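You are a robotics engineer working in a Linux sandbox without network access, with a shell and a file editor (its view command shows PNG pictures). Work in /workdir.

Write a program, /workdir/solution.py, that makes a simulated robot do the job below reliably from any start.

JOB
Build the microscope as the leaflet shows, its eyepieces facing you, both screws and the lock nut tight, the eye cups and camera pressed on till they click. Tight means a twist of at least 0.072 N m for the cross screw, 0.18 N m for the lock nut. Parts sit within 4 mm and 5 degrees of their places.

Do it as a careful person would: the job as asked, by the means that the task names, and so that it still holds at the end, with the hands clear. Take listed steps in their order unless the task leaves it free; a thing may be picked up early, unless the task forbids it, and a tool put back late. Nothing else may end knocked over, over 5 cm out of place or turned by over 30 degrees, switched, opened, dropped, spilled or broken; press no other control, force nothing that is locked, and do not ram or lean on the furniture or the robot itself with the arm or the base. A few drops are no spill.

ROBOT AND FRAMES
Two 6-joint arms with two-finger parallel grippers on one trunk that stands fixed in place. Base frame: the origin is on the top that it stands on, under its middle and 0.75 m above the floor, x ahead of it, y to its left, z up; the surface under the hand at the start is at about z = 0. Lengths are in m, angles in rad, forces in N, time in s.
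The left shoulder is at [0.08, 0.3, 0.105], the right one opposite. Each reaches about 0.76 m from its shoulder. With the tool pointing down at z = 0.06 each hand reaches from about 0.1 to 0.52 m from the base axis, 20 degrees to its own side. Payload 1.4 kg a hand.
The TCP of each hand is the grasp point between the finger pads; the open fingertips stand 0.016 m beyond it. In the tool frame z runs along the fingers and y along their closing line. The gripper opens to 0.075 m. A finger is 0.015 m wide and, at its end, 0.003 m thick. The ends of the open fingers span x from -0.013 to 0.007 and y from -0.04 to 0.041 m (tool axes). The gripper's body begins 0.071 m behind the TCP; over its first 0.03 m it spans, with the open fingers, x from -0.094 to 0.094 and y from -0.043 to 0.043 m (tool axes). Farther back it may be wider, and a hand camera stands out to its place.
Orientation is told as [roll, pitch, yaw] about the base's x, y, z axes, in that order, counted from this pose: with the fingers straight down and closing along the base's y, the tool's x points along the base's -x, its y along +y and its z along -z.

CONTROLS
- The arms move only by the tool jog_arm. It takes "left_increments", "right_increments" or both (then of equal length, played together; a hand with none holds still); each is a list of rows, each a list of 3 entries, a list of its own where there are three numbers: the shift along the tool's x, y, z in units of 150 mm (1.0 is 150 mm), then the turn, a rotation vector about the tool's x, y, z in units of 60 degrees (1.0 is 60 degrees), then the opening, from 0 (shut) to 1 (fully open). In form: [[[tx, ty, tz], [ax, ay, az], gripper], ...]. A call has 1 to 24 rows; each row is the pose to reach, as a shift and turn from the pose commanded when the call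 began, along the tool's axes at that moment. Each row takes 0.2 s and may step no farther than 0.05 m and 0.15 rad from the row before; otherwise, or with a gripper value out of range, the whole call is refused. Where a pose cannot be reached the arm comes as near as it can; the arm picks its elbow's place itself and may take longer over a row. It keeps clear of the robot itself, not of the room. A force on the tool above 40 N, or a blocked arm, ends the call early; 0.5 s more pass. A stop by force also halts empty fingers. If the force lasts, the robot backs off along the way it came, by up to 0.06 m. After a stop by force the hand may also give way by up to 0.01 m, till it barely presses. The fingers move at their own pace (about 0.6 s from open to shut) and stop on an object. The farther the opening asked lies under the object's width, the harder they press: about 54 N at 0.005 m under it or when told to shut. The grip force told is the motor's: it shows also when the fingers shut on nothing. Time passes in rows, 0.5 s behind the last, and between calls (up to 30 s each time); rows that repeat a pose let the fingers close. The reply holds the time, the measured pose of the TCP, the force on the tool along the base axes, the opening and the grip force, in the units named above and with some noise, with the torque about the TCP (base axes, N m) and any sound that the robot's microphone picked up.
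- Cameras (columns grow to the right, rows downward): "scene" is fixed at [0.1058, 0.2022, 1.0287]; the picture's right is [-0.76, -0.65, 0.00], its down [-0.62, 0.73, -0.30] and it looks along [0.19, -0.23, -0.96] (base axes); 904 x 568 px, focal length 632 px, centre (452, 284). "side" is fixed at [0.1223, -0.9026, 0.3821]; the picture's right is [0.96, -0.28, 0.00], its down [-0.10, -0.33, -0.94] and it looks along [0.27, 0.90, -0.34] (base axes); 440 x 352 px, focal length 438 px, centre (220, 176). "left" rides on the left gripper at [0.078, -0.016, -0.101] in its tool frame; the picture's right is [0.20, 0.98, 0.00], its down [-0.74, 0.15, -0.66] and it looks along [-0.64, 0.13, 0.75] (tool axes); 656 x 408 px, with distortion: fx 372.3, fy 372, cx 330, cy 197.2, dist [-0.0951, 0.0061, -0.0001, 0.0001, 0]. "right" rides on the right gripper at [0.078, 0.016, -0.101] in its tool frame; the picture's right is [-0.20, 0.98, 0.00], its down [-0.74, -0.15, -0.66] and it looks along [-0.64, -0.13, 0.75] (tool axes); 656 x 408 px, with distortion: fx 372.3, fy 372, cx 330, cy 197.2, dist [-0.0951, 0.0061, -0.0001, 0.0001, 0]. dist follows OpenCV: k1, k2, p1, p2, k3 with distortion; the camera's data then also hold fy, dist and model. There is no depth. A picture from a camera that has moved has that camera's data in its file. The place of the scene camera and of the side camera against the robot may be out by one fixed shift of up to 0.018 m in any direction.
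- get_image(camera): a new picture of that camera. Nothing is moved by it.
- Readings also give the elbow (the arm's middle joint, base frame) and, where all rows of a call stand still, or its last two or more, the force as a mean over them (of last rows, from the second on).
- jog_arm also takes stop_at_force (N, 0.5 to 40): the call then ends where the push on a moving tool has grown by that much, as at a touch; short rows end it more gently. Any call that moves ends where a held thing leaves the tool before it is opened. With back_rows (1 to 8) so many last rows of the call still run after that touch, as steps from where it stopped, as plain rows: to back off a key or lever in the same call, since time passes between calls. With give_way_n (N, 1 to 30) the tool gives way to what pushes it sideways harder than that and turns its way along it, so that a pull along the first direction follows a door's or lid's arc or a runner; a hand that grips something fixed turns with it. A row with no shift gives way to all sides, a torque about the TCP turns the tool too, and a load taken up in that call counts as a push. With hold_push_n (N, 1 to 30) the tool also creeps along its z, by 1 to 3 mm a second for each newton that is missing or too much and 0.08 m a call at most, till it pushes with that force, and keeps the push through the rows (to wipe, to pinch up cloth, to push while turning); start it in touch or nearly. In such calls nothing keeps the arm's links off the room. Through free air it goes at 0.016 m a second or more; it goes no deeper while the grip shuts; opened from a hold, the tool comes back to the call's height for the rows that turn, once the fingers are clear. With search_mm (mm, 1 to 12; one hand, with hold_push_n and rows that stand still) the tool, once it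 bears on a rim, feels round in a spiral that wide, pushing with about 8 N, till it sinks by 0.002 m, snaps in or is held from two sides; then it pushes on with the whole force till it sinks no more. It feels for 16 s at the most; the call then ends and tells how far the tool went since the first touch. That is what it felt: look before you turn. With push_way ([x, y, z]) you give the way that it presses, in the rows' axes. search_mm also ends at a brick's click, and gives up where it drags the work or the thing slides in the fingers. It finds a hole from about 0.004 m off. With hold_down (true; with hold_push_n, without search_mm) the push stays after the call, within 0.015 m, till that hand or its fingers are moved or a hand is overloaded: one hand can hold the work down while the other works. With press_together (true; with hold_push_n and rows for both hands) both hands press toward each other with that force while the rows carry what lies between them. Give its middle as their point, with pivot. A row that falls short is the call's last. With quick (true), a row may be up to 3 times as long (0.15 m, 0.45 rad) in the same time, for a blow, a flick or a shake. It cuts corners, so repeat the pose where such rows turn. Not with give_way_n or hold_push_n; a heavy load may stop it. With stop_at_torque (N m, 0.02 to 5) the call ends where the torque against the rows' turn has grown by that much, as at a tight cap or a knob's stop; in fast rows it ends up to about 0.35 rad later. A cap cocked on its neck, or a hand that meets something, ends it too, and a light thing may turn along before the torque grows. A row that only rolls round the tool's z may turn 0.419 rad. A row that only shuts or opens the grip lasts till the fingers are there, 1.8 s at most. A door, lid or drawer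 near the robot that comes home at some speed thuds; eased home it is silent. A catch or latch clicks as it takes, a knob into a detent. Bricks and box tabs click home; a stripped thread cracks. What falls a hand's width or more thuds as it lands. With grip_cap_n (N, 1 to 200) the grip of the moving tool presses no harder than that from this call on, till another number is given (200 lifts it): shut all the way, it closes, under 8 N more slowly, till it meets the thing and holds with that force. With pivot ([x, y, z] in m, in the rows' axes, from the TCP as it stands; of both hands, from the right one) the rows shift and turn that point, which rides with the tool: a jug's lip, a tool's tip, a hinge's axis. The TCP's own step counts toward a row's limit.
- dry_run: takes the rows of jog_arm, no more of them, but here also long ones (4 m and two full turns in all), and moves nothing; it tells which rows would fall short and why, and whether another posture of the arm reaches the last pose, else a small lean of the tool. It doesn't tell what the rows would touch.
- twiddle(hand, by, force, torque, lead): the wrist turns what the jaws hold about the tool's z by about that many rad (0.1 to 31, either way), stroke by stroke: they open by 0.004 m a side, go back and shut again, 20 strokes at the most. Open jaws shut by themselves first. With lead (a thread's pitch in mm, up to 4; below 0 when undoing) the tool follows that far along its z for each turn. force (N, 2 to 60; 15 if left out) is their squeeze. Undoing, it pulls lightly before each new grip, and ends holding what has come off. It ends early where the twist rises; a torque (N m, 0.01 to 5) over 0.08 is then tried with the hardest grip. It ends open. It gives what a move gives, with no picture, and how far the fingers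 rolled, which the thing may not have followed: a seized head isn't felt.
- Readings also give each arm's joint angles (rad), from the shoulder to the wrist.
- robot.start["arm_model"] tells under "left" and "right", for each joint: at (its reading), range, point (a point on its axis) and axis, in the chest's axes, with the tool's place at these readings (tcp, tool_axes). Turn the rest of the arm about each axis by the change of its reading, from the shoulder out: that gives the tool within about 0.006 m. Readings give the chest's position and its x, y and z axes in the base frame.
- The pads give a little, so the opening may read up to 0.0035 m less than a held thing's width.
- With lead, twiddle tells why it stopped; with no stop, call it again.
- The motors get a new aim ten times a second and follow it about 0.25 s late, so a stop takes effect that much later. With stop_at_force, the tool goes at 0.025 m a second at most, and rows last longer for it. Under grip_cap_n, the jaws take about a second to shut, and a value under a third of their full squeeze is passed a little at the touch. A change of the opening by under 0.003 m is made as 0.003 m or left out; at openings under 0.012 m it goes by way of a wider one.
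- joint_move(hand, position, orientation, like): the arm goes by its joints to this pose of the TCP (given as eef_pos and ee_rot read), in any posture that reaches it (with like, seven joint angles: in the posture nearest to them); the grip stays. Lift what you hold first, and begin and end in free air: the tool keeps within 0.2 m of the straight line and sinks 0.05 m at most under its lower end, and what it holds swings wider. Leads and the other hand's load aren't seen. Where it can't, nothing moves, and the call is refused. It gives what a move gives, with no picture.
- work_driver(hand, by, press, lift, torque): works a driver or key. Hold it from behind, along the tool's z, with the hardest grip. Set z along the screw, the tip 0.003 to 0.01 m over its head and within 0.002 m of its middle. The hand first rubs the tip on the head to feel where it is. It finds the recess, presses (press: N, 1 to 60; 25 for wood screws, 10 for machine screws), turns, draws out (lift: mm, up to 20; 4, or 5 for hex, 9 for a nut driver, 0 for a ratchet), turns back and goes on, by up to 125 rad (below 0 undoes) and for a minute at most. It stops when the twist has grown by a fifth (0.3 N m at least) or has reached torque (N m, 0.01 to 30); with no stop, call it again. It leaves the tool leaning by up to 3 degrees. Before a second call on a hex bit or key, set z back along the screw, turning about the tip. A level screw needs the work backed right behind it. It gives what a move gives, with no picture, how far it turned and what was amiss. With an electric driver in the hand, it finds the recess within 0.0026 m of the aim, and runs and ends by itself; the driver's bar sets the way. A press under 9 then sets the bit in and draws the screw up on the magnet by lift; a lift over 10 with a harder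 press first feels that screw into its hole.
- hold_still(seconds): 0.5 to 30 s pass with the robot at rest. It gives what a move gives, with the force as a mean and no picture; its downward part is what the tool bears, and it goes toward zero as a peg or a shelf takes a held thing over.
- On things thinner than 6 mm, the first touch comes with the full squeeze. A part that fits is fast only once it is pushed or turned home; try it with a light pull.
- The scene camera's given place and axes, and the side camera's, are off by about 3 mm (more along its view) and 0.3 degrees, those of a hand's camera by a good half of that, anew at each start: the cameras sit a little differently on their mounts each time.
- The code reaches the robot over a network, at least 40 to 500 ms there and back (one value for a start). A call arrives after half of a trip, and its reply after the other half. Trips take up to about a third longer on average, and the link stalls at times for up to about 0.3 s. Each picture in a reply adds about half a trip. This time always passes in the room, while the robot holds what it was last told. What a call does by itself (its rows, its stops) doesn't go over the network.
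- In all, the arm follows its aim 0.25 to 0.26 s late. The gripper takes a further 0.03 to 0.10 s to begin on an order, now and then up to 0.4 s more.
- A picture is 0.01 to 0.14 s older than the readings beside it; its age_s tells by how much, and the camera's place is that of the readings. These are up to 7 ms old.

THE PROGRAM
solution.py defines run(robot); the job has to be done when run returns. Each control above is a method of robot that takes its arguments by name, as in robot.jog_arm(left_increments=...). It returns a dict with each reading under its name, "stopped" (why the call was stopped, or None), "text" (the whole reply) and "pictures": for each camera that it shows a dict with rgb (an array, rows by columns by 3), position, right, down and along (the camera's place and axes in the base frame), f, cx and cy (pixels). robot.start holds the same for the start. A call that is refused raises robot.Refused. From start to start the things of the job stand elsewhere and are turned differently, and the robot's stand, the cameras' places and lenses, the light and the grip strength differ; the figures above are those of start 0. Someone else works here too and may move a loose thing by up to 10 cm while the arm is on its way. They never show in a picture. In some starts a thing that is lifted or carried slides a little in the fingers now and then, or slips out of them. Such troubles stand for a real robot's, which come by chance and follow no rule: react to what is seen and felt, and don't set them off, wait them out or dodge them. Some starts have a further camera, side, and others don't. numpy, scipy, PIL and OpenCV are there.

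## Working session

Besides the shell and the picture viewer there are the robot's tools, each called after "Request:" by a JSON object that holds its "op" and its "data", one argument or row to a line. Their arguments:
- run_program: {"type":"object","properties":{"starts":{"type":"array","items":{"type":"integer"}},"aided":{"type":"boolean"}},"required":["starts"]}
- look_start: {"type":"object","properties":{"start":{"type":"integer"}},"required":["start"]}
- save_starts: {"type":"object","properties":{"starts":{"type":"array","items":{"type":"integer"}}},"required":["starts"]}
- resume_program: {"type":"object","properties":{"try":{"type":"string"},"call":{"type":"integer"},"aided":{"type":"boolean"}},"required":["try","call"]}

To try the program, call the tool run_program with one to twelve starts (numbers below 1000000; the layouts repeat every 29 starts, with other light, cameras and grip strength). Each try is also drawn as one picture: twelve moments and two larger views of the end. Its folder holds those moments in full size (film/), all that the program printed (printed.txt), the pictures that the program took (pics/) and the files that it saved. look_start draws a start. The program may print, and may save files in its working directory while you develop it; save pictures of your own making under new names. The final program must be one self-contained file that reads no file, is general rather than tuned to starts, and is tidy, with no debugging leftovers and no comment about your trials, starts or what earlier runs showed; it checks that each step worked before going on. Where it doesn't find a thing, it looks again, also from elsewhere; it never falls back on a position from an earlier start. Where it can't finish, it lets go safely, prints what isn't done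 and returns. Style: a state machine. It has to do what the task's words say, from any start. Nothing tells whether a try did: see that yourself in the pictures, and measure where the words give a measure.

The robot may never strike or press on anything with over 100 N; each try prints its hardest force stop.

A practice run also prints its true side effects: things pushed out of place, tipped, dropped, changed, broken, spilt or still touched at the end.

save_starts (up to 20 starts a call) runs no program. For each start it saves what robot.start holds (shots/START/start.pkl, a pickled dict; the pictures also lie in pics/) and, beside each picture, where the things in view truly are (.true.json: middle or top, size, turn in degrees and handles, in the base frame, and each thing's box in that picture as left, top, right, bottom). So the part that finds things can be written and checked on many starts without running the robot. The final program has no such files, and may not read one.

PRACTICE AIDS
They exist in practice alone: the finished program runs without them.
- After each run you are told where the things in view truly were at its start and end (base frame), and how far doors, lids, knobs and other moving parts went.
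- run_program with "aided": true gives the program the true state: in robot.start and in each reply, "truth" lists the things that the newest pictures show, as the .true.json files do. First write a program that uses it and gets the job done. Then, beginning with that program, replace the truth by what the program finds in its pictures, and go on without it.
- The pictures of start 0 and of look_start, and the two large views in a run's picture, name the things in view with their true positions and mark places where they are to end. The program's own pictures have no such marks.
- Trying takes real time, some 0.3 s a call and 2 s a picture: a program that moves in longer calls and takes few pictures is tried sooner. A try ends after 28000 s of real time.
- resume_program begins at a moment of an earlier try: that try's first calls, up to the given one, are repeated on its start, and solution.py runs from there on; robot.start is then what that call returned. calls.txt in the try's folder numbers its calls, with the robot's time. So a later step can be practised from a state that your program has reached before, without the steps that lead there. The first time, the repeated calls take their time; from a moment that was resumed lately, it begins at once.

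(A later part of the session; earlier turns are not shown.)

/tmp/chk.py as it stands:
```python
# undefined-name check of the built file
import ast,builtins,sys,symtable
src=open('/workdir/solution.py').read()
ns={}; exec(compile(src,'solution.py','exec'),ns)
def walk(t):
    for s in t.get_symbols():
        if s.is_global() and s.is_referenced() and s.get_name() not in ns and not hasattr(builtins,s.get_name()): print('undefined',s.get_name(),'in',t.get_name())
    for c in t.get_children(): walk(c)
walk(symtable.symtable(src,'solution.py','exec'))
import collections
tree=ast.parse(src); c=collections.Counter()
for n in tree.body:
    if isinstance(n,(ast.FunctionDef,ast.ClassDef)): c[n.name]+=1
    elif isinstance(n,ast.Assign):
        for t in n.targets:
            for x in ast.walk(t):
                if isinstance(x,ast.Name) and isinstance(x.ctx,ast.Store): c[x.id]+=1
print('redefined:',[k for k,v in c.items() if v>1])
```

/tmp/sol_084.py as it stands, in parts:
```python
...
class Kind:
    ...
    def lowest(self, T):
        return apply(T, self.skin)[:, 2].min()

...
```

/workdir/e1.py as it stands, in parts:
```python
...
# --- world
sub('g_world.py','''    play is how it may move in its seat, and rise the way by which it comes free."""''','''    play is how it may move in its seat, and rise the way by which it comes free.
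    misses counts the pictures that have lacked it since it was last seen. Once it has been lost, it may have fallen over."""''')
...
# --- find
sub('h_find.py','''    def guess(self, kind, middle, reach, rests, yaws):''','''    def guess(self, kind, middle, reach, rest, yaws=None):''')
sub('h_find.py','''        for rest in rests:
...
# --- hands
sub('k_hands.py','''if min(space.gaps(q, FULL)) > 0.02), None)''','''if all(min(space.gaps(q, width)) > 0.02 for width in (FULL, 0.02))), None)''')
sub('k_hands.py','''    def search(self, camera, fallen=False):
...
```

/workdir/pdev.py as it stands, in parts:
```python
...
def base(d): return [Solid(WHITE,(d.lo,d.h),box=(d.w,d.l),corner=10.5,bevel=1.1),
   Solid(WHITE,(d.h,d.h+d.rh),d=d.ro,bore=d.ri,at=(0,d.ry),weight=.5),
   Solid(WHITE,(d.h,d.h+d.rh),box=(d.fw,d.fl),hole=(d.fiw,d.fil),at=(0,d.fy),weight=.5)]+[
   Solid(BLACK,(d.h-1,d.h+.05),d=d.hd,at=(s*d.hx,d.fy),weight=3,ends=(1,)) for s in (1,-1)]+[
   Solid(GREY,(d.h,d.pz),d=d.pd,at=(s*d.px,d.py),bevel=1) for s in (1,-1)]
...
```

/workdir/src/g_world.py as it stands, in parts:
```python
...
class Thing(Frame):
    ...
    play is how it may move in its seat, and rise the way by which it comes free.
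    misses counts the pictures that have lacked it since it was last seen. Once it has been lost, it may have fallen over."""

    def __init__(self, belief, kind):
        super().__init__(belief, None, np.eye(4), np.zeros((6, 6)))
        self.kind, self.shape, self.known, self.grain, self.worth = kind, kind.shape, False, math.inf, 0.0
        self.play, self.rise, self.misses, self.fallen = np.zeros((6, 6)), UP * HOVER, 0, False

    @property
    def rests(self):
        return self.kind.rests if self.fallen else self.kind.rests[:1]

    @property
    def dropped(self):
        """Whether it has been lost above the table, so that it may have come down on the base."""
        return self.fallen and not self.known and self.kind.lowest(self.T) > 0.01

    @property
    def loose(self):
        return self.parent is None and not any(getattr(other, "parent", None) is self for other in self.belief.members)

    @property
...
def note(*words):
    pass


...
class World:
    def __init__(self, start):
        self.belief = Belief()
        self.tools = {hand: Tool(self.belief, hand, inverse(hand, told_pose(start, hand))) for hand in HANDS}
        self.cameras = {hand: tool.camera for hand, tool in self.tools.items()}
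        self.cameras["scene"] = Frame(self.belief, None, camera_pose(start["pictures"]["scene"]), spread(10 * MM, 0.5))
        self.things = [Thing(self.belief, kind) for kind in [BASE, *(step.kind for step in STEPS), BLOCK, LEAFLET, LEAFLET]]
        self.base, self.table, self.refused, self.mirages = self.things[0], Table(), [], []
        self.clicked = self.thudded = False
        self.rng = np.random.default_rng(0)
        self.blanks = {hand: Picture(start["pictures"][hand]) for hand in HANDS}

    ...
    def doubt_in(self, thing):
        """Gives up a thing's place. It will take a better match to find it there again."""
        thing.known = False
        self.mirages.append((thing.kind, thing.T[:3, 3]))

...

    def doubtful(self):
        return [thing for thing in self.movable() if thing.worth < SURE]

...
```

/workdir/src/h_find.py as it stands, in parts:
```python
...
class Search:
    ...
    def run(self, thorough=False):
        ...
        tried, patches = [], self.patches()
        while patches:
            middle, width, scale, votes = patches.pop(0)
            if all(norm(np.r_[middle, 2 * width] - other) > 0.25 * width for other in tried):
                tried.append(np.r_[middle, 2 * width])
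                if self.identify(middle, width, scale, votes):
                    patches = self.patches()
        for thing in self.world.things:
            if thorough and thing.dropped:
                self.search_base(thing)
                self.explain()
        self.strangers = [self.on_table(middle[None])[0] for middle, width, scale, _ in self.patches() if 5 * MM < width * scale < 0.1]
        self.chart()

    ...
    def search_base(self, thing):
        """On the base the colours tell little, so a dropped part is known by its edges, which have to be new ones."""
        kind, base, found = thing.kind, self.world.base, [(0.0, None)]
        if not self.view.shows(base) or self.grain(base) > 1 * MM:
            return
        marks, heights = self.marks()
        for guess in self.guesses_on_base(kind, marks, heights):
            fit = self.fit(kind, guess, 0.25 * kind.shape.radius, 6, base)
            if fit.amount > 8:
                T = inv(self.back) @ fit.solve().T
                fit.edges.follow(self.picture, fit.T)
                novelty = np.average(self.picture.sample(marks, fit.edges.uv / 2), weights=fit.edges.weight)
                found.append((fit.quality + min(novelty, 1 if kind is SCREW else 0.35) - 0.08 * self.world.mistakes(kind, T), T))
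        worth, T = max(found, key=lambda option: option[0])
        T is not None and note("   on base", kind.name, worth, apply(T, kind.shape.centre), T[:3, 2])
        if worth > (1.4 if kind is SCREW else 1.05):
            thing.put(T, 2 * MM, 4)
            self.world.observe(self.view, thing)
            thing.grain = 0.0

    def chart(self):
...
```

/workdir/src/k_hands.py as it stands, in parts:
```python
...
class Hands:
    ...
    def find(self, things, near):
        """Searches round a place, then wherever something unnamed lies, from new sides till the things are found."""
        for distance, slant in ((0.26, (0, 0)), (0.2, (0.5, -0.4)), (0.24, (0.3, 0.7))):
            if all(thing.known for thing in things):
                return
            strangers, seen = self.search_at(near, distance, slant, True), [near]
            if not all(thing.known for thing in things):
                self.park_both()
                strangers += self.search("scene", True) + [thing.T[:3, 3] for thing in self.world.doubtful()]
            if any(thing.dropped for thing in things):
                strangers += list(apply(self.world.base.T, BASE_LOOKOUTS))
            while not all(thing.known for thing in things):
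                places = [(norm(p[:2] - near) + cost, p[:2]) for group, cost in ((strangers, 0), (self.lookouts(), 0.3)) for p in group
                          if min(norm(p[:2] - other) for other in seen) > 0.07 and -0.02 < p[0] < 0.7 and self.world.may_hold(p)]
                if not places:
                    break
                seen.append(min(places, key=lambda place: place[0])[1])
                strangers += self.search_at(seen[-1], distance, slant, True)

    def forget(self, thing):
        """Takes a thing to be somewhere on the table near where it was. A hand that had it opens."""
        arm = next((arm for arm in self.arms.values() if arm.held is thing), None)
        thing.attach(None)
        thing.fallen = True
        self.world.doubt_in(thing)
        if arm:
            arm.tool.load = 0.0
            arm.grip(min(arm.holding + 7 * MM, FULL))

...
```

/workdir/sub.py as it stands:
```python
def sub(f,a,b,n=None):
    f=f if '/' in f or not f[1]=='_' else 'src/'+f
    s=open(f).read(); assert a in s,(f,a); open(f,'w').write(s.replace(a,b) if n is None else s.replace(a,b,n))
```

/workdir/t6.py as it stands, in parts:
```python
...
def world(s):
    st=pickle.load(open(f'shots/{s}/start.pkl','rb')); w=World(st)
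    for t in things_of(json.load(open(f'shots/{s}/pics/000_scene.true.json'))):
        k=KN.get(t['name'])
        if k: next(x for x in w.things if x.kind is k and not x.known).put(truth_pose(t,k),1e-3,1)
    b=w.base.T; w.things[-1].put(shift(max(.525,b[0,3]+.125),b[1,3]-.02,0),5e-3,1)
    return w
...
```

Request:
{"op": "run_program", "data": {
  "starts": [100,103,106],
  "aided": true
}}

```text
start 100: the program ran to its end; ended at 779 s after 441 calls; force stops 0; side effects: none; picture: runs/088_start100/film.png
truly, at the start (base frame, m): microscope base middle [0.358, -0.201, 0.015], turned -93.0 degrees; stage disc middle [0.14, -0.161, 0.004], turned 52.0 degrees; stage clip middle [0.263, 0.142, 0.009], turned 92.0 degrees; stage clip middle [0.218, -0.386, 0.009], turned -160.0 degrees; upright column middle [0.48, -0.001, 0.089], turned -98.0 degrees; long spacer middle [0.325, 0.14, 0.035], turned -141.0 degrees; ring lamp middle [0.385, 0.008, 0.01], turned -176.0 degrees; short spacer middle [0.463, 0.157, 0.01], turned 118.0 degrees; focus arm middle [0.244, -0.042, 0.025], turned 110.0 degrees; zoom barrel middle [0.573, -0.48, 0.051], turned 155.0 degrees; binocular head middle [0.464, -0.44, 0.031], turned -95.0 degrees; eyepiece middle [0.331, -0.342, 0.022], turned 54.0 degrees; eyepiece middle [0.288, -0.456, 0.022], turned -165.0 degrees; camera tube middle [0.218, -0.194, 0.021], turned -62.0 degrees; cross screw middle [0.386, -0.329, 0.004], turned -11.0 degrees; cross screw middle [0.495, -0.168, 0.004], turned 84.0 degrees
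truly, at the end (base frame, m): microscope base middle [0.358, -0.201, 0.015], turned -93.0 degrees; stage disc middle [0.328, -0.2, 0.022], turned 35.0 degrees; stage clip middle [0.344, -0.234, 0.027], turned 114.0 degrees; stage clip middle [0.348, -0.167, 0.027], turned -121.0 degrees; upright column middle [0.418, -0.205, 0.107], turned -93.0 degrees; long spacer middle [0.325, 0.14, 0.035], turned -141.0 degrees; ring lamp middle [0.385, 0.008, 0.01], turned -176.0 degrees; short spacer middle [0.463, 0.157, 0.01], turned 118.0 degrees; focus arm middle [0.244, -0.042, 0.025], turned 110.0 degrees; zoom barrel middle [0.573, -0.48, 0.051], turned 155.0 degrees; binocular head middle [0.464, -0.44, 0.031], turned -95.0 degrees; eyepiece middle [0.331, -0.342, 0.022], turned 54.0 degrees; eyepiece middle [0.288, -0.456, 0.022], turned -165.0 degrees; camera tube middle [0.218, -0.194, 0.021], turned -62.0 degrees; cross screw middle [0.42, -0.173, 0.02], turned 106.0 degrees; cross screw middle [0.495, -0.168, 0.004], turned 84.0 degrees

start 103: the program ran to its end; ended at 923 s after 440 calls; force stops 0; side effects: none; picture: runs/088_start103/film.png
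truly, at the start (base frame, m): microscope base middle [0.341, -0.09, 0.015], turned -97.0 degrees; stage disc middle [0.2, 0.103, 0.004], turned 178.0 degrees; stage clip middle [0.271, 0.041, 0.009], turned 20.0 degrees; stage clip middle [0.504, -0.025, 0.009], turned 105.0 degrees; upright column middle [0.164, -0.005, 0.089], turned 101.0 degrees; long spacer middle [0.532, 0.234, 0.035], turned -99.0 degrees; ring lamp middle [0.413, 0.108, 0.01], turned -167.0 degrees; short spacer middle [0.544, 0.327, 0.01], turned 94.0 degrees; focus arm middle [0.295, 0.23, 0.025], turned -177.0 degrees; zoom barrel middle [0.477, -0.23, 0.051], turned -90.0 degrees; binocular head middle [0.469, -0.331, 0.031], turned -93.0 degrees; eyepiece middle [0.199, -0.382, 0.022], turned -24.0 degrees; eyepiece middle [0.497, -0.15, 0.022], turned -106.0 degrees; camera tube middle [0.379, -0.374, 0.021], turned -136.0 degrees; cross screw middle [0.118, -0.133, 0.004], turned -41.0 degrees; cross screw middle [0.299, -0.347, 0.004], turned 65.0 degrees
truly, at the end (base frame, m): microscope base middle [0.341, -0.09, 0.015], turned -97.0 degrees; stage disc middle [0.312, -0.086, 0.022], turned -159.0 degrees; stage clip middle [0.333, -0.055, 0.027], turned -125.0 degrees; stage clip middle [0.324, -0.122, 0.027], turned 112.0 degrees; upright column middle [0.4, -0.098, 0.107], turned 83.0 degrees; long spacer middle [0.532, 0.234, 0.035], turned -99.0 degrees; ring lamp middle [0.413, 0.108, 0.01], turned -167.0 degrees; short spacer middle [0.544, 0.327, 0.01], turned 94.0 degrees; focus arm middle [0.295, 0.23, 0.025], turned -177.0 degrees; zoom barrel middle [0.477, -0.23, 0.051], turned -90.0 degrees; binocular head middle [0.469, -0.331, 0.031], turned -93.0 degrees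; eyepiece middle [0.199, -0.382, 0.022], turned -24.0 degrees; eyepiece middle [0.497, -0.15, 0.022], turned -106.0 degrees; camera tube middle [0.379, -0.374, 0.021], turned -136.0 degrees; cross screw middle [0.118, -0.133, 0.004], turned -41.0 degrees; cross screw middle [0.404, -0.066, 0.02], turned 84.0 degrees

start 106: the program ran to its end; ended at 792 s after 463 calls; force stops 0; side effects: none; picture: runs/088_start106/film.png
truly, at the start (base frame, m): microscope base middle [0.379, -0.497, 0.015], turned -88.0 degrees; stage disc middle [0.2, -0.353, 0.004], turned -74.0 degrees; stage clip middle [0.237, -0.453, 0.009], turned -88.0 degrees; stage clip middle [0.279, -0.644, 0.009], turned -20.0 degrees; upright column middle [0.491, -0.337, 0.089], turned -89.0 degrees; long spacer middle [0.595, -0.181, 0.035], turned -44.0 degrees; ring lamp middle [0.4, -0.246, 0.01], turned -175.0 degrees; short spacer middle [0.439, -0.122, 0.01], turned -116.0 degrees; focus arm middle [0.227, -0.128, 0.025], turned 87.0 degrees; zoom barrel middle [0.226, -0.758, 0.051], turned 79.0 degrees; binocular head middle [0.47, -0.733, 0.031], turned -97.0 degrees; eyepiece middle [0.317, -0.713, 0.022], turned 139.0 degrees; eyepiece middle [0.488, -0.619, 0.022], turned -92.0 degrees; camera tube middle [0.562, -0.756, 0.021], turned 148.0 degrees; cross screw middle [0.35, -0.792, 0.004], turned 50.0 degrees; cross screw middle [0.361, -0.372, 0.004], turned 153.0 degrees
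truly, at the end (base frame, m): microscope base middle [0.379, -0.497, 0.015], turned -88.0 degrees; stage disc middle [0.35, -0.498, 0.022], turned -59.0 degrees; stage clip middle [0.368, -0.531, 0.027], turned 120.0 degrees; stage clip middle [0.366, -0.464, 0.027], turned -115.0 degrees; upright column middle [0.44, -0.495, 0.107], turned 92.0 degrees; long spacer middle [0.595, -0.181, 0.035], turned -44.0 degrees; ring lamp middle [0.4, -0.246, 0.01], turned -175.0 degrees; short spacer middle [0.439, -0.122, 0.01], turned -116.0 degrees; focus arm middle [0.227, -0.128, 0.025], turned 87.0 degrees; zoom barrel middle [0.226, -0.758, 0.051], turned 79.0 degrees; binocular head middle [0.141, -0.813, 0.031], turned -150.0 degrees; eyepiece middle [0.317, -0.713, 0.022], turned 139.0 degrees; eyepiece middle [0.307, -0.34, 0.022], turned -122.0 degrees; camera tube middle [0.418, -0.371, 0.021], turned 133.0 degrees; cross screw middle [0.318, -0.447, 0.021], turned 171.0 degrees; cross screw middle [0.438, -0.463, 0.02], turned 109.0 degrees
```

```bash
cd /workdir; for s in 100 103 106; do echo "--- $s"; grep "DROP\|on base\|TROUBLE\|errand\|Error\|accept\| grip " runs/088_start$s/log.txt | grep -v "disc\|column\|right clip" | cut -c1-140 | head -40; done
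```

```text
--- 100
58 errand left clip stage clip True r c0.5 l0 w12 h-22 z20 r c1.4 l0 w12 h46 z20 b0.9 [0.356 -0.154]
70 grip stage clip 0.0109 [0.4 -0.1 0.7|-0.1 0.3 -0.2]
73 DROP stage clip [0.284 -0.137 0.0243]
75 TROUBLE the stage clip is not in its place
79    on base stage clip 1.227 [0.296 -0.144 0.0265] [4.02e-05 -3.33e-05 1]
79 errand left clip stage clip True r c0.6 l0 w12 h141 z20 r c1.4 l0 w12 h48 z20 b0.9 [0.357 -0.155]
88 grip stage clip 0.0109 [0.3 -0.4 1.0|-0.0 0.2 -0.0]
117 == checkpoint left clip next=accept t=195 cpu=34
127 grip stage clip 0.0109 [0.5 0.4 1.6|0.0 0.2 -0.1]
212 errand left screw screw False r c0.5 l72 w9 h-8 z17 r c0.5 l72 w9 h-0 z17 [0.414 -0.355]
222 grip screw 0.0077 [0.1 0.3 1.3|0.0 -0.1 -0.1]
230 errand left screw screw True r c0.8 l39 w9 h0 z25 r c2.6 l39 w9 h-47^ z25 b1.3 [0.422 -0.173]
244 grip screw 0.0077 [-0.4 -0.2 -0.1|-0.0 0.5 0.3]
247 DROP screw [0.305 -0.143 0.0232]
249 TROUBLE the screw is not in its place
253    on base screw 1.724 [0.298 -0.147 0.0216] [-0.859 -0.499 0.113]
253 errand left screw screw False r c0.5 l83.5 w9 h-142 z21 r c0.5 l83.5 w9 h59 z21 [0.348 -0.0803]
256    on base screw 1.215 [0.299 -0.149 0.0216] [-0.875 -0.47 0.113]
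262 grip screw 0.0077 [0.5 -0.5 1.0|0.1 0.2 -0.0]
270 errand left screw screw True r c0.8 l39 w9 h30 z25 r c2.2 l39 w9 h-62^ z25 b1.3 [0.422 -0.173]
286 grip screw 0.0077 [0.4 0.1 0.4|0.1 0.1 0.1]
441 == checkpoint left screw next=accept t=779 cpu=95
--- 103
85 errand left clip stage clip True r c0.8 l0 w12 h27 z26 r c1.6 l0 w12 h40 z26 b0.7 [0.338 -0.0474]
95 grip stage clip 0.0107 [0.1 0.2 0.6|0.0 0.2 -0.0]
98 DROP stage clip [0.274 -0.0468 0.0231]
100 TROUBLE the stage clip is not in its place
105    on base stage clip 0.9474 [0.28 -0.0324 0.0266] [-1.68e-05 3.64e-05 1]
112    on base stage clip 0.9653 [0.28 -0.0324 0.0266] [-1.63e-05 8.27e-06 1]
139    on base stage clip 0.4431 [0.427 -0.118 0.0266] [9.25e-06 -1.68e-06 1]
146    on base stage clip 1.161 [0.28 -0.0326 0.0265] [9.61e-06 8.76e-06 1]
146 errand left clip stage clip True l c0.7 l0 w12 h-125 z20 l c1.6 l0 w12 h48 z20 b0.9 [0.339 -0.0477]
157 grip stage clip 0.0107 [0.1 -0.1 -0.3|0.1 -0.1 -0.1]
188 == checkpoint left clip next=accept t=393 cpu=57
202 grip stage clip 0.0103 [-0.3 0.3 0.3|0.0 0.0 0.1]
282 errand left screw screw True r c1.3 l39 w9 h64 z25 r c2.9 l39 w9 h-52^ z25 b1.6 [0.403 -0.0696]
294 grip screw 0.0077 [0.3 -0.9 0.5|0.1 0.0 0.1]
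296 DROP screw [0.273 -0.13 0.0251]
298 TROUBLE the screw is not in its place
302    on base screw 1.736 [0.273 -0.138 0.0215] [0.174 -0.978 0.113]
302 errand left screw screw True r c0.8 l39 w9 h98 z25 r c2.9 l39 w9 h-52^ z25 b1.6 [0.403 -0.0696]
304    on base screw 1.68 [0.273 -0.138 0.0215] [0.0722 -0.991 0.113]
313 grip screw 0.0077 [0.0 -0.3 0.1|0.2 -0.0 0.1]
440 == checkpoint left screw next=accept t=923 cpu=98
--- 106
44 errand left clip stage clip True r c0.5 l0 w12 h-98 z20 r c1.3 l0 w12 h-72 z20 b0.8 [0.365 -0.454]
53 grip stage clip 0.0107 [0.1 -0.2 0.5|-0.1 -0.4 -0.2]
55 DROP stage clip [0.296 -0.461 0.03]
57 TROUBLE the stage clip is not in its place
61    on base stage clip 1.193 [0.3 -0.447 0.0265] [-7.8e-06 4.26e-05 1]
61 errand left clip stage clip True r c0.5 l10 w12 h-143^ z20 r c1.3 l10 w12 h64^ z20 b0.7 [0.365 -0.454]
73 grip stage clip 0.0108 [-0.0 0.4 0.2|0.2 -0.2 -0.1]
102 == checkpoint left clip next=accept t=155 cpu=29
110 grip stage clip 0.0102 [-0.2 -0.4 0.6|-0.2 -0.4 0.2]
139 errand staging eyepiece ('eyepiece', 'r c0.3 l39 w28 h-45 z38', 'r c0.5 l39 w28 h-75 z38', array([ 0.3 , -0.34]))
151 grip eyepiece 0.0266 [-1.6 -0.9 -0.0|0.1 0.0 0.2]
160 errand staging camera tube ('binocular head', 'r c0.7 l45 w56 h-7 z31', 'r c0.4 l45 w56 h-60 z31', array([ 0.14, -0.82]))
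174 grip binocular head 0.0558 [-0.0 -0.6 -0.3|0.0 -0.1 0.1]
184 errand staging camera tube ('camera tube', 'r c0.9 l51 w30 h-30 z26', 'r c0.7 l51 w30 h-45 z26', array([ 0.41, -0.37]))
199 grip camera tube 0.0288 [0.2 0.0 0.5|0.2 -0.3 -0.2]
275 errand left screw screw False r c2.7 l51 w19 h-40 z11 r c2.7 l51 w19 h-95 z11 [0.154 -0.68]
289 grip screw 0.018 [-0.8 0.9 1.1|0.2 -0.6 0.2]
299 errand left screw screw True r c0.8 l51 w9 h-0^ z23 r c3.3 l51 w9 h-58 z23 b1.3 [0.432 -0.465]
309 grip screw 0.0077 [0.4 -0.1 0.1|0.3 -0.2 -0.3]
313 DROP screw [0.306 -0.455 0.0254]
315 TROUBLE the screw is not in its place
319 errand left screw screw False r c0.6 l105 w9 h-29 z17 r c0.8 l105 w9 h-150 z17 [0.198 -0.435]
329 grip screw 0.0078 [-0.6 0.2 -0.1|0.5 -0.1 -0.1]
338 errand left screw screw True r c0.8 l51 w9 h30^ z23 r c3.3 l51 w9 h-58 z23 b1.3 [0.432 -0.465]
348 grip screw 0.0077 [1.3 0.4 0.0|0.0 0.0 0.0]
463 == checkpoint left screw next=accept t=792 cpu=83
```

```bash
cd /workdir; python3 - <<'E'
from sub import sub
sub('g_world.py','''    @property
    def dropped(self):
        """Whether it has been lost above the table, so that it may have come down on the base."""
        return self.fallen and not self.known and self.kind.lowest(self.T) > 0.01

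''','')
sub('g_world.py','''        self.clicked = self.thudded = False
        self.rng''','''        self.clicked = self.thudded = False
        self.dropped = set()
        self.rng''')
sub('g_world.py','''    def doubtful(self):''','''    def may_lie_on_base(self, thing):
        """Whether a missing thing is of a kind that has been lost above the table."""
        return not thing.known and thing.kind in self.dropped

    def doubtful(self):''')
sub('h_find.py','if thorough and thing.dropped:','if thorough and self.world.may_lie_on_base(thing):')
sub('h_find.py','''            thing.grain = 0.0
''','''            thing.grain, thing.fallen = 0.0, True
''')
sub('k_hands.py','if any(thing.dropped for thing in things):','if any(map(self.world.may_lie_on_base, things)):')
sub('k_hands.py','''        """Takes a thing to be somewhere on the table near where it was. A hand that had it opens."""''','''        """Takes a thing to be somewhere near where it was. A hand that had it opens."""''')
sub('k_hands.py','''        self.world.doubt_in(thing)
        if arm:''','''        self.world.doubt_in(thing)
        if thing.kind.lowest(thing.T) > 0.01:
            self.world.dropped.add(thing.kind)
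        if arm:''')
E
echo "World.dropped=set()" >> dev.py; python3 build.py -s; python3 /tmp/chk.py | tail -5; diff /tmp/sol_084.py solution.py | head -330; cat src/m_turn.py
```

```text
3642 lines; used once: [] ; long lines: 0 ; notes: 1 0
unused in transfer {'spots', 'grips'}
undefined s in top
undefined lean in top
undefined roll in top
undefined note in search_base
redefined: []
521a522,525
>     def is_over(self, thing, carrier):
>         x, y, z = (inv(carrier.T @ self.seat) @ thing.T)[:3, 3]
>         return math.hypot(x, y) < 0.02 and z > -0.02
> 
1238a1243
>         self.dropped = set()
1256,1258c1261,1267
<     def worth_needed(self, kind, T):
<         count = sum(other is kind and norm(place - T[:3, 3]) < 0.02 for other, place in self.mirages)
<         return min(LIKELY + 0.08 * count, SURE)
---
>     def mistakes(self, kind, T):
>         """How often a kind has been given up at about this place."""
>         return sum(other is kind and norm(place - T[:3, 3]) < 0.02 for other, place in self.mirages)
> 
>     def may_lie_on_base(self, thing):
>         """Whether a missing thing is of a kind that has been lost above the table."""
>         return not thing.known and thing.kind in self.dropped
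1534a1544,1548
>     def fit(self, kind, T, metres, degrees, against=None):
>         A = adjoint(inv(T) @ self.view.camera.T)
>         prior = on_table(T, metres, degrees if kind.has_heading(T) else 0.1) + A @ self.view.camera.doubt(against) @ A.T
>         return Fit(self.picture, [(kind.shape, self.back @ T)] + self.others, prior)
> 
1537,1541c1551
<         if not kind.has_heading(T):
<             degrees = 0.1
<         A = adjoint(inv(T) @ self.view.camera.T)
<         prior = on_table(T, metres, degrees) + A @ self.view.camera.doubt() @ A.T
<         fit = Fit(self.picture, [(kind.shape, self.back @ T)] + self.others, prior)
---
>         fit = self.fit(kind, T, metres, degrees)
1636a1647,1650
>         for thing in self.world.things:
>             if thorough and self.world.may_lie_on_base(thing):
>                 self.search_base(thing)
>                 self.explain()
1657c1671
<         taken = worth > 1.0 and worth > max(self.world.worth_needed(kind, T), least)
---
>         taken = worth > 1.0 and worth > max(min(LIKELY + 0.08 * self.world.mistakes(kind, T), SURE), least)
1661a1676,1721
>     def marks(self):
>         """The edges on the base and its flat parts that no known thing accounts for, and the height of what lies under each pixel.
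> 
>         Both are given for every other row and column."""
>         inside = (self.outline(BASE.shape, self.world.base.T) & (self.picture.free > 0))[::2, ::2]
>         rays = self.picture.rays(np.argwhere(inside)[:, ::-1] * 2)
>         depth, what = cast(self.others, rays)
>         heights, faces = np.zeros(inside.shape), np.full(inside.shape, -1, np.float32)
>         heights[inside] = apply(inv(self.back), rays * np.minimum(depth, 9)[:, None])[:, 2]
>         faces[inside] = np.where((what[:, 2] == 0) & (np.abs(heights[inside] - 0.022) < 6 * MM), 20 * what[:, 0] + what[:, 1], -1)
>         plain = (faces >= 0) & (cv2.erode(faces, np.ones((5, 5))) == cv2.dilate(faces, np.ones((5, 5))))
>         slope = np.sqrt(sum((g[::2, ::2, :3] ** 2).sum(-1) for g in self.picture.gradients(1)))
>         return (plain & (slope > 0.07)).astype(np.float32), heights * (faces >= 0)
> 
>     def guesses_on_base(self, kind, marks, heights):
>         """The poses in which a part may lie at the two places with most marks."""
>         size = kind.shape.radius / self.grain(self.world.base) / 2
>         density = cv2.GaussianBlur(marks, (0, 0), 0.5 * size) * (heights > 0)
>         for _ in range(2):
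>             v, u = np.unravel_index(density.argmax(), density.shape)
>             for rest in kind.rests if density[v, u] * size > 1 else ():
>                 place = self.on_table(2 * np.array([[u, v]]), heights[v, u] + apply(rest, kind.shape.centre)[2])[0]
>                 for yaw in range(0, 360, 15) if kind.has_heading(rest) else (0,):
>                     yield shift(0, 0, heights[v, u]) @ kind.laid(rest, place, yaw * DEG)
>             cv2.circle(density, (int(u), int(v)), int(1.5 * size), 0, -1)
> 
>     def search_base(self, thing):
>         """On the base the colours tell little, so a dropped part is known by its edges, which have to be new ones."""
>         kind, base, found = thing.kind, self.world.base, [(0.0, None)]
>         if not self.view.shows(base) or self.grain(base) > 1 * MM:
>             return
>         marks, heights = self.marks()
>         for guess in self.guesses_on_base(kind, marks, heights):
>             fit = self.fit(kind, guess, 0.25 * kind.shape.radius, 6, base)
>             if fit.amount > 8:
>                 T = inv(self.back) @ fit.solve().T
>                 fit.edges.follow(self.picture, fit.T)
>                 novelty = np.average(self.picture.sample(marks, fit.edges.uv / 2), weights=fit.edges.weight)
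>                 found.append((fit.quality + min(novelty, 1 if kind is SCREW else 0.35) - 0.08 * self.world.mistakes(kind, T), T))
>         worth, T = max(found, key=lambda option: option[0])
>         T is not None and note("   on base", kind.name, worth, apply(T, kind.shape.centre), T[:3, 2])
>         if worth > (1.4 if kind is SCREW else 1.05):
>             thing.put(T, 2 * MM, 4)
>             self.world.observe(self.view, thing)
>             thing.grain, thing.fallen = 0.0, True
> 
2460a2521
> BASE_LOOKOUTS = np.array([(-55, 50, 0), (55, 50, 0), (0, -45, 0)]) * MM
2570a2632,2633
>             if any(map(self.world.may_lie_on_base, things)):
>                 strangers += list(apply(self.world.base.T, BASE_LOOKOUTS))
2580c2643
<         """Takes a thing to be somewhere on the table near where it was. A hand that had it opens."""
---
>         """Takes a thing to be somewhere near where it was. A hand that had it opens."""
2584a2648,2649
>         if thing.kind.lowest(thing.T) > 0.01:
>             self.world.dropped.add(thing.kind)
2635c2700,2703
<             if search.maps is not None:
---
>             if thing.fallen and thing.kind.lowest(thing.T) > 0.01:
>                 search.explain(thing)
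>                 search.search_base(thing)
>             elif search.maps is not None:
2741a2810,2816
>         def place():
>             """Where the arm can't make up for a slip, the thing comes down as it hangs."""
>             if all(joint_room(arm.tool.joints_for(shift(0, 0, z) @ stance.T @ inv(thing.local))) > -0.02 for z in (-1.5 * MM, HOVER)):
>                 return stance.T
>             T = stance.T @ stance.grip.T @ thing.local
>             return shift(0, 0, -thing.kind.lowest(T)) @ T
> 
2743c2818
<             return pose(UP * height) @ stance.T @ inv(thing.local)
---
>             return shift(0, 0, height) @ place() @ inv(thing.local)
2749c2824
<         miss = apply(thing.T - stance.T, thing.shape.centre)
---
>         miss = apply(thing.T - place(), thing.shape.centre)
2786a2862
>     LONG_SEAT = 30 * MM
2827c2903
<         return offset[2] < height and norm(offset[:2]) < 4 * MM and not strayed
---
>         return offset[2] < height and norm(offset[:2]) < (3 if self.step.kind is SCREW else 4) * MM and not strayed
2829a2906
>         """A screw that has missed its hole is apt to swing between the pads, so it is taken anew before a second attempt."""
2839c2916
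<             for attempt, aside in enumerate(self.ASIDE):
---
>             for attempt, aside in enumerate(self.ASIDE[:1] if step.kind is SCREW else self.ASIDE):
2843c2920
<                 if self.enter(attempt) and self.slide():
---
>                 if self.enter(attempt) and self.slide() or step.depth > self.LONG_SEAT and not self.work_free():
2861c2938
<         for k in range(3):
---
>         for k in range(5):
2863c2940
<             if k and norm(self.offset()[:2] - aside) < 0.45 * MM:
---
>             if k and norm(self.offset()[:2] - aside) < (0.45 if k < 3 else 0.9) * MM:
2885,2887c2962,2965
<         self.wiggle(2 * MM)
<         if self.is_below(height):
<             return True
---
>         if step.kind is not SCREW:
>             self.wiggle(2 * MM)
>             if self.is_below(height):
>                 return True
2907c2985
<         if step.depth > 0.03:
---
>         if step.depth > self.LONG_SEAT:
2919c2997
<         while binds < 3:
---
>         while binds < 6:
2927c3005
<                 if height > self.step.depth - 0.015:
---
>                 if self.offset()[2] > self.step.depth - 8 * MM:
2932a3011,3022
>     def work_free(self):
>         """Draws the part off a long seat bit by bit, as a hard pull would lift the stand if it binds. Tells whether it came off."""
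>         for _ in range(8):
>             height = self.offset()[2]
>             if height > self.step.depth - 2 * MM:
>                 return True
>             self.arm.glide([pose(self.axis * 12 * MM) @ self.arm.tool.T], 4 * MM)
>             self.look_in_touch()
>             if self.offset()[2] < height + 3 * MM:
>                 self.rock()
>         return False
> 
3516c3606
<             over_seat = thing.parent and thing in self.parts and norm((inv(self.carrier.T @ self.step.seat) @ thing.T)[:2, 3]) < 0.02
---
>             over_seat = thing in self.parts and self.step.is_over(thing, self.carrier)
from l_fit import *
# ---------------------------------------------------------------------------------------------
# Running a screw or a nut down. The tool can't stand upright over either, so the leaning hand
# pinches the head and swings round the thread's axis, stroke by stroke. Its pads are the clutch.


class Swing:
    """A way to hold a head, and the angles round its axis between which the hand is free to go."""

    def __init__(self, hand, lean, flip):
        self.hand, self.lean, self.flip, self.first, self.last = hand, lean, flip, 0.0, 0.0

    @property
    def middle(self):
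        return (self.first + self.last) / 2

    @property
    def size(self):
        return self.first - self.last

    def shortened(self, size):
        swing, half = copy.copy(self), min(size, self.size) / 2
        swing.first, swing.last = self.middle + half, self.middle - half
        return swing


class Turning:
    def __init__(self, hands, step, carrier, thing):
        self.hands, self.step, self.carrier, self.thing = hands, step, carrier, thing
        self.head, self.thread = step.kind.shape.solids[-1], step.thread
        self.opening = 2 * self.head.outer[0] + 6 * MM
        self.arm, self.blanks = None, 0

    def goal(self, swing, angle, height):
        """The tool's pose, with the fingers' lowest corner on the axis, for a head that stands so high."""
        corner = self.head.T[2, 3] - self.head.height + max(height, 0) + self.thread.over
        return (self.carrier.T @ self.step.seat @ rz(angle) @ shift(0, 0, corner)
                @ ry(-swing.lean) @ DOWN @ rz(swing.flip) @ mm(6 if swing.flip else -7, 0, -16))

    def plan(self, ignored=()):
        """The swing that is longest, and easy on the joints."""
        planner, angles, options = Planner(self.hands.world, self.thing, ignored), np.arange(360, 0, -4) * DEG, []

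        def free(swing, angle):
            poses = [self.goal(swing, angle, height) for height in (2 * MM, self.thread.travel + 8 * MM)]
            return (all(planner.strain(swing.hand, T) < math.inf for T in poses)
                    and planner.crowding(swing.hand, poses, self.opening + 7 * MM) < math.inf)

        for swing in [Swing(hand, lean * DEG, flip) for hand in HANDS for lean in (*LEANS[1:-1], 15, 54) for flip in (0, math.pi)]:
            marks = [free(swing, angle) for angle in angles] * 2
            count, k = max(((marks[k:k + 30] + [False]).index(False), k) for k in range(len(angles)))
            swing.first, swing.last = angles[k], angles[k] - (count - 1) * 4 * DEG
            options.append((count * (1 if swing.hand == "right" else 0.7) - 3 * swing.lean, swing))
        return max(options, key=lambda option: option[0])[1]

    def clearing(self):
        """An errand that takes a part away, if the swing is short and would be clearly longer for it."""
        world = self.hands.world
        loose, now = world.movable(), self.plan()
        swing = now if now.size > 22 * DEG else self.plan(loose)
        note("swing", now.size / DEG, swing.size / DEG)
        if swing.size - now.size < 10 * DEG:
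            return None
        tool = world.tools[swing.hand]
        balls = np.vstack([tool.balls(tool.rough_joints(self.goal(swing, angle, 2 * MM)), self.opening + 7 * MM)
                           for angle in np.linspace(swing.first, swing.last, 8)])
        return removal(world, [thing for thing in loose if thing is not self.thing and touches(thing, balls, BODY_GAP)], balls)

    def approach(self, swing, height):
        """Brings the open fingers to the head, at the start of the swing."""
        arm, middle = self.hands.use(swing.hand), swing.middle
        arm.travel(arm.joints_for(self.goal(swing, middle, height + HOVER)), self.opening)
        for level, tolerance in ((height + 9 * MM, 1 * MM), (max(height, 4 * MM), 0.6 * MM)):
            self.hands.look(arm.hand, self.thing)
            arm.glide([self.goal(swing, middle, level)], 3 * MM)
            arm.settle(self.goal(swing, middle, level), tolerance, FINGERTIP)
        arm.glide([self.goal(swing, angle, height) for angle in np.linspace(middle, swing.first, 6)], 0.012)

    def rows(self, swing, height, push=0.0):
        angles = np.linspace(swing.first, swing.last, int(swing.size / 0.135) + 2)
        return [self.arm.command(shift(0, 0, -push * (angle < swing.first)) @ self.goal(swing, angle, height)) for angle in angles]

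    def holds_head(self):
        return abs(self.arm.tool.width - 2 * self.head.outer[0]) < 2.5 * MM

    def stroke(self, swing, height):
        """Pinches the head, swings ahead, lets go and swings back. Gives the angle swung, or None if the head was missed.

        The first strokes push the thread home. The twist is heeded only from the last one on, since side loads show in it too."""
        arm, each, lead = self.arm, self.thread.advance(swing.size), self.arm.lead
        rows = self.rows(swing, height, 1.5 * MM * (height > self.thread.travel - 3 * each))
        arm.grip(0, self.thread.squeeze, rows[1:], **{"stop_at_torque": self.thread.twist} if height < each else {})
        stopped, held = arm.reply["stopped"], self.holds_head()
        self.blanks = 0 if held or stopped else self.blanks + 1
        angle = norm(twist(inv(self.goal(swing, swing.first, height)) @ arm.tool.T)[3:]) if stopped else swing.size
        note("  stroke", height * 1e3, arm.tool.width, arm.force, np.array(arm.reply[arm.hand + "_wrist_torque"]), twist(inv(self.goal(swing, swing.last, height)) @ arm.tool.T))
        reached = min(range(len(rows)), key=lambda k: norm(rows[k] - arm.aim))
        arm.grip(self.opening, then=rows[max(reached - 1, 0)::-1])
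        error = apply(self.goal(swing, swing.first, height), FINGERTIP) - apply(arm.tool.T, FINGERTIP)
        arm.lead = np.clip(lead + np.r_[0.3 * error[:2], np.zeros(4)], -0.02, 0.02)
        if not held or norm(error) > 4 * MM or stopped and "torque" not in stopped:
            note("  missed", held, error * 1e3, stopped)
            return None
        return angle

    def leave(self, swing, height):
        self.thing.reset(self.carrier, self.step.seat @ shift(0, 0, max(height, 0)), spread(np.array([0.1, 0.1, 1.5]) * MM, 0.1))
        self.arm.glide([self.goal(swing, swing.first, height + 7 * MM), self.goal(swing, swing.middle, height + HOVER)], 6 * MM)

    def run_down(self, swing, height):
        """Turns till two strokes running are cut short or one misses. Gives the head's height and whether it was the former."""
        self.approach(swing, height)
        short = 0
        for _ in range(40):
            angle = self.stroke(swing, height)
            if angle is None:
                break
            height, short = max(height - self.thread.advance(angle), 0.0), (short + 1) * (angle < 0.7 * swing.size)
            if short == 2:
                break
        self.leave(swing, height)
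        return height, short == 2

    def pull_tight(self, swing):
        """Lets the pads slip on the head in two short strokes, and tells whether they had hold of it."""
        arm, held = self.arm, []
        swing = swing.shortened(24 * DEG)
        self.approach(swing, 0.0)
        rows, lead = self.rows(swing, 0.0), arm.lead
        for _ in range(2):
            arm.grip(0, self.thread.squeeze)
            held.append(self.holds_head() and arm.play(rows[1:]))
            note("  firm", held[-1], arm.tool.width, arm.force, np.array(arm.reply[arm.hand + "_wrist_torque"]), twist(inv(self.goal(swing, swing.last, 0)) @ arm.tool.T))
            arm.grip(self.opening, then=rows[-2::-1] if held[-1] else rows[:1])
        arm.lead = lead
        self.leave(swing, 0.0)
        return any(held)

    def run(self, again):
        """Runs the head down till it meets the twist and is seen to be down, then pulls it tight."""
        swing = self.plan()
        if swing.size < 10 * DEG:
            raise Stuck("no hand has room to turn the %s" % self.step.name)
        self.arm = self.hands.arms[swing.hand]
        height = float(np.clip(self.step.offset(self.thing)[2], 0, self.thread.travel)) if again else self.thread.travel
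        for _ in range(10):
            height, met = self.run_down(swing, height)
            if self.blanks > 4:
                self.hands.finds_on_table(self.thing, self.step, self.carrier)
                raise Trouble("the fingers shut on nothing where the %s should be" % self.step.name)
            if met:
                self.hands.examine(self.thing, self.step, 1)
                height = float(np.clip(self.step.offset(self.thing)[2], 0, self.thread.travel))
                if height < 1.8 * MM and self.pull_tight(swing):
                    return
        raise Trouble("the %s does not get tight" % self.step.name)
```

```bash
cd /workdir; python3 - <<'E'
from sub import sub
sub('h_find.py','T is not None and note("   on base"','worth and note("   on base"')
E
python3 build.py -s; python3 /tmp/chk.py | tail -5; cp solution.py /tmp/sol_089.py; rm -rf /tmp/src_089; cp -r src /tmp/src_089; python3 -c "
import importlib.util as u; s=u.spec_from_file_location('s','solution.py'); m=u.module_from_spec(s); s.loader.exec_module(m); print(m.run)"
```

```text
3641 lines; used once: [] ; long lines: 0 ; notes: 0 0
unused in transfer {'grips', 'spots'}
undefined n in top
undefined s in top
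undefined lean in top
undefined roll in top
redefined: []
<function run at 0x7fe6f8ba6e80>
```

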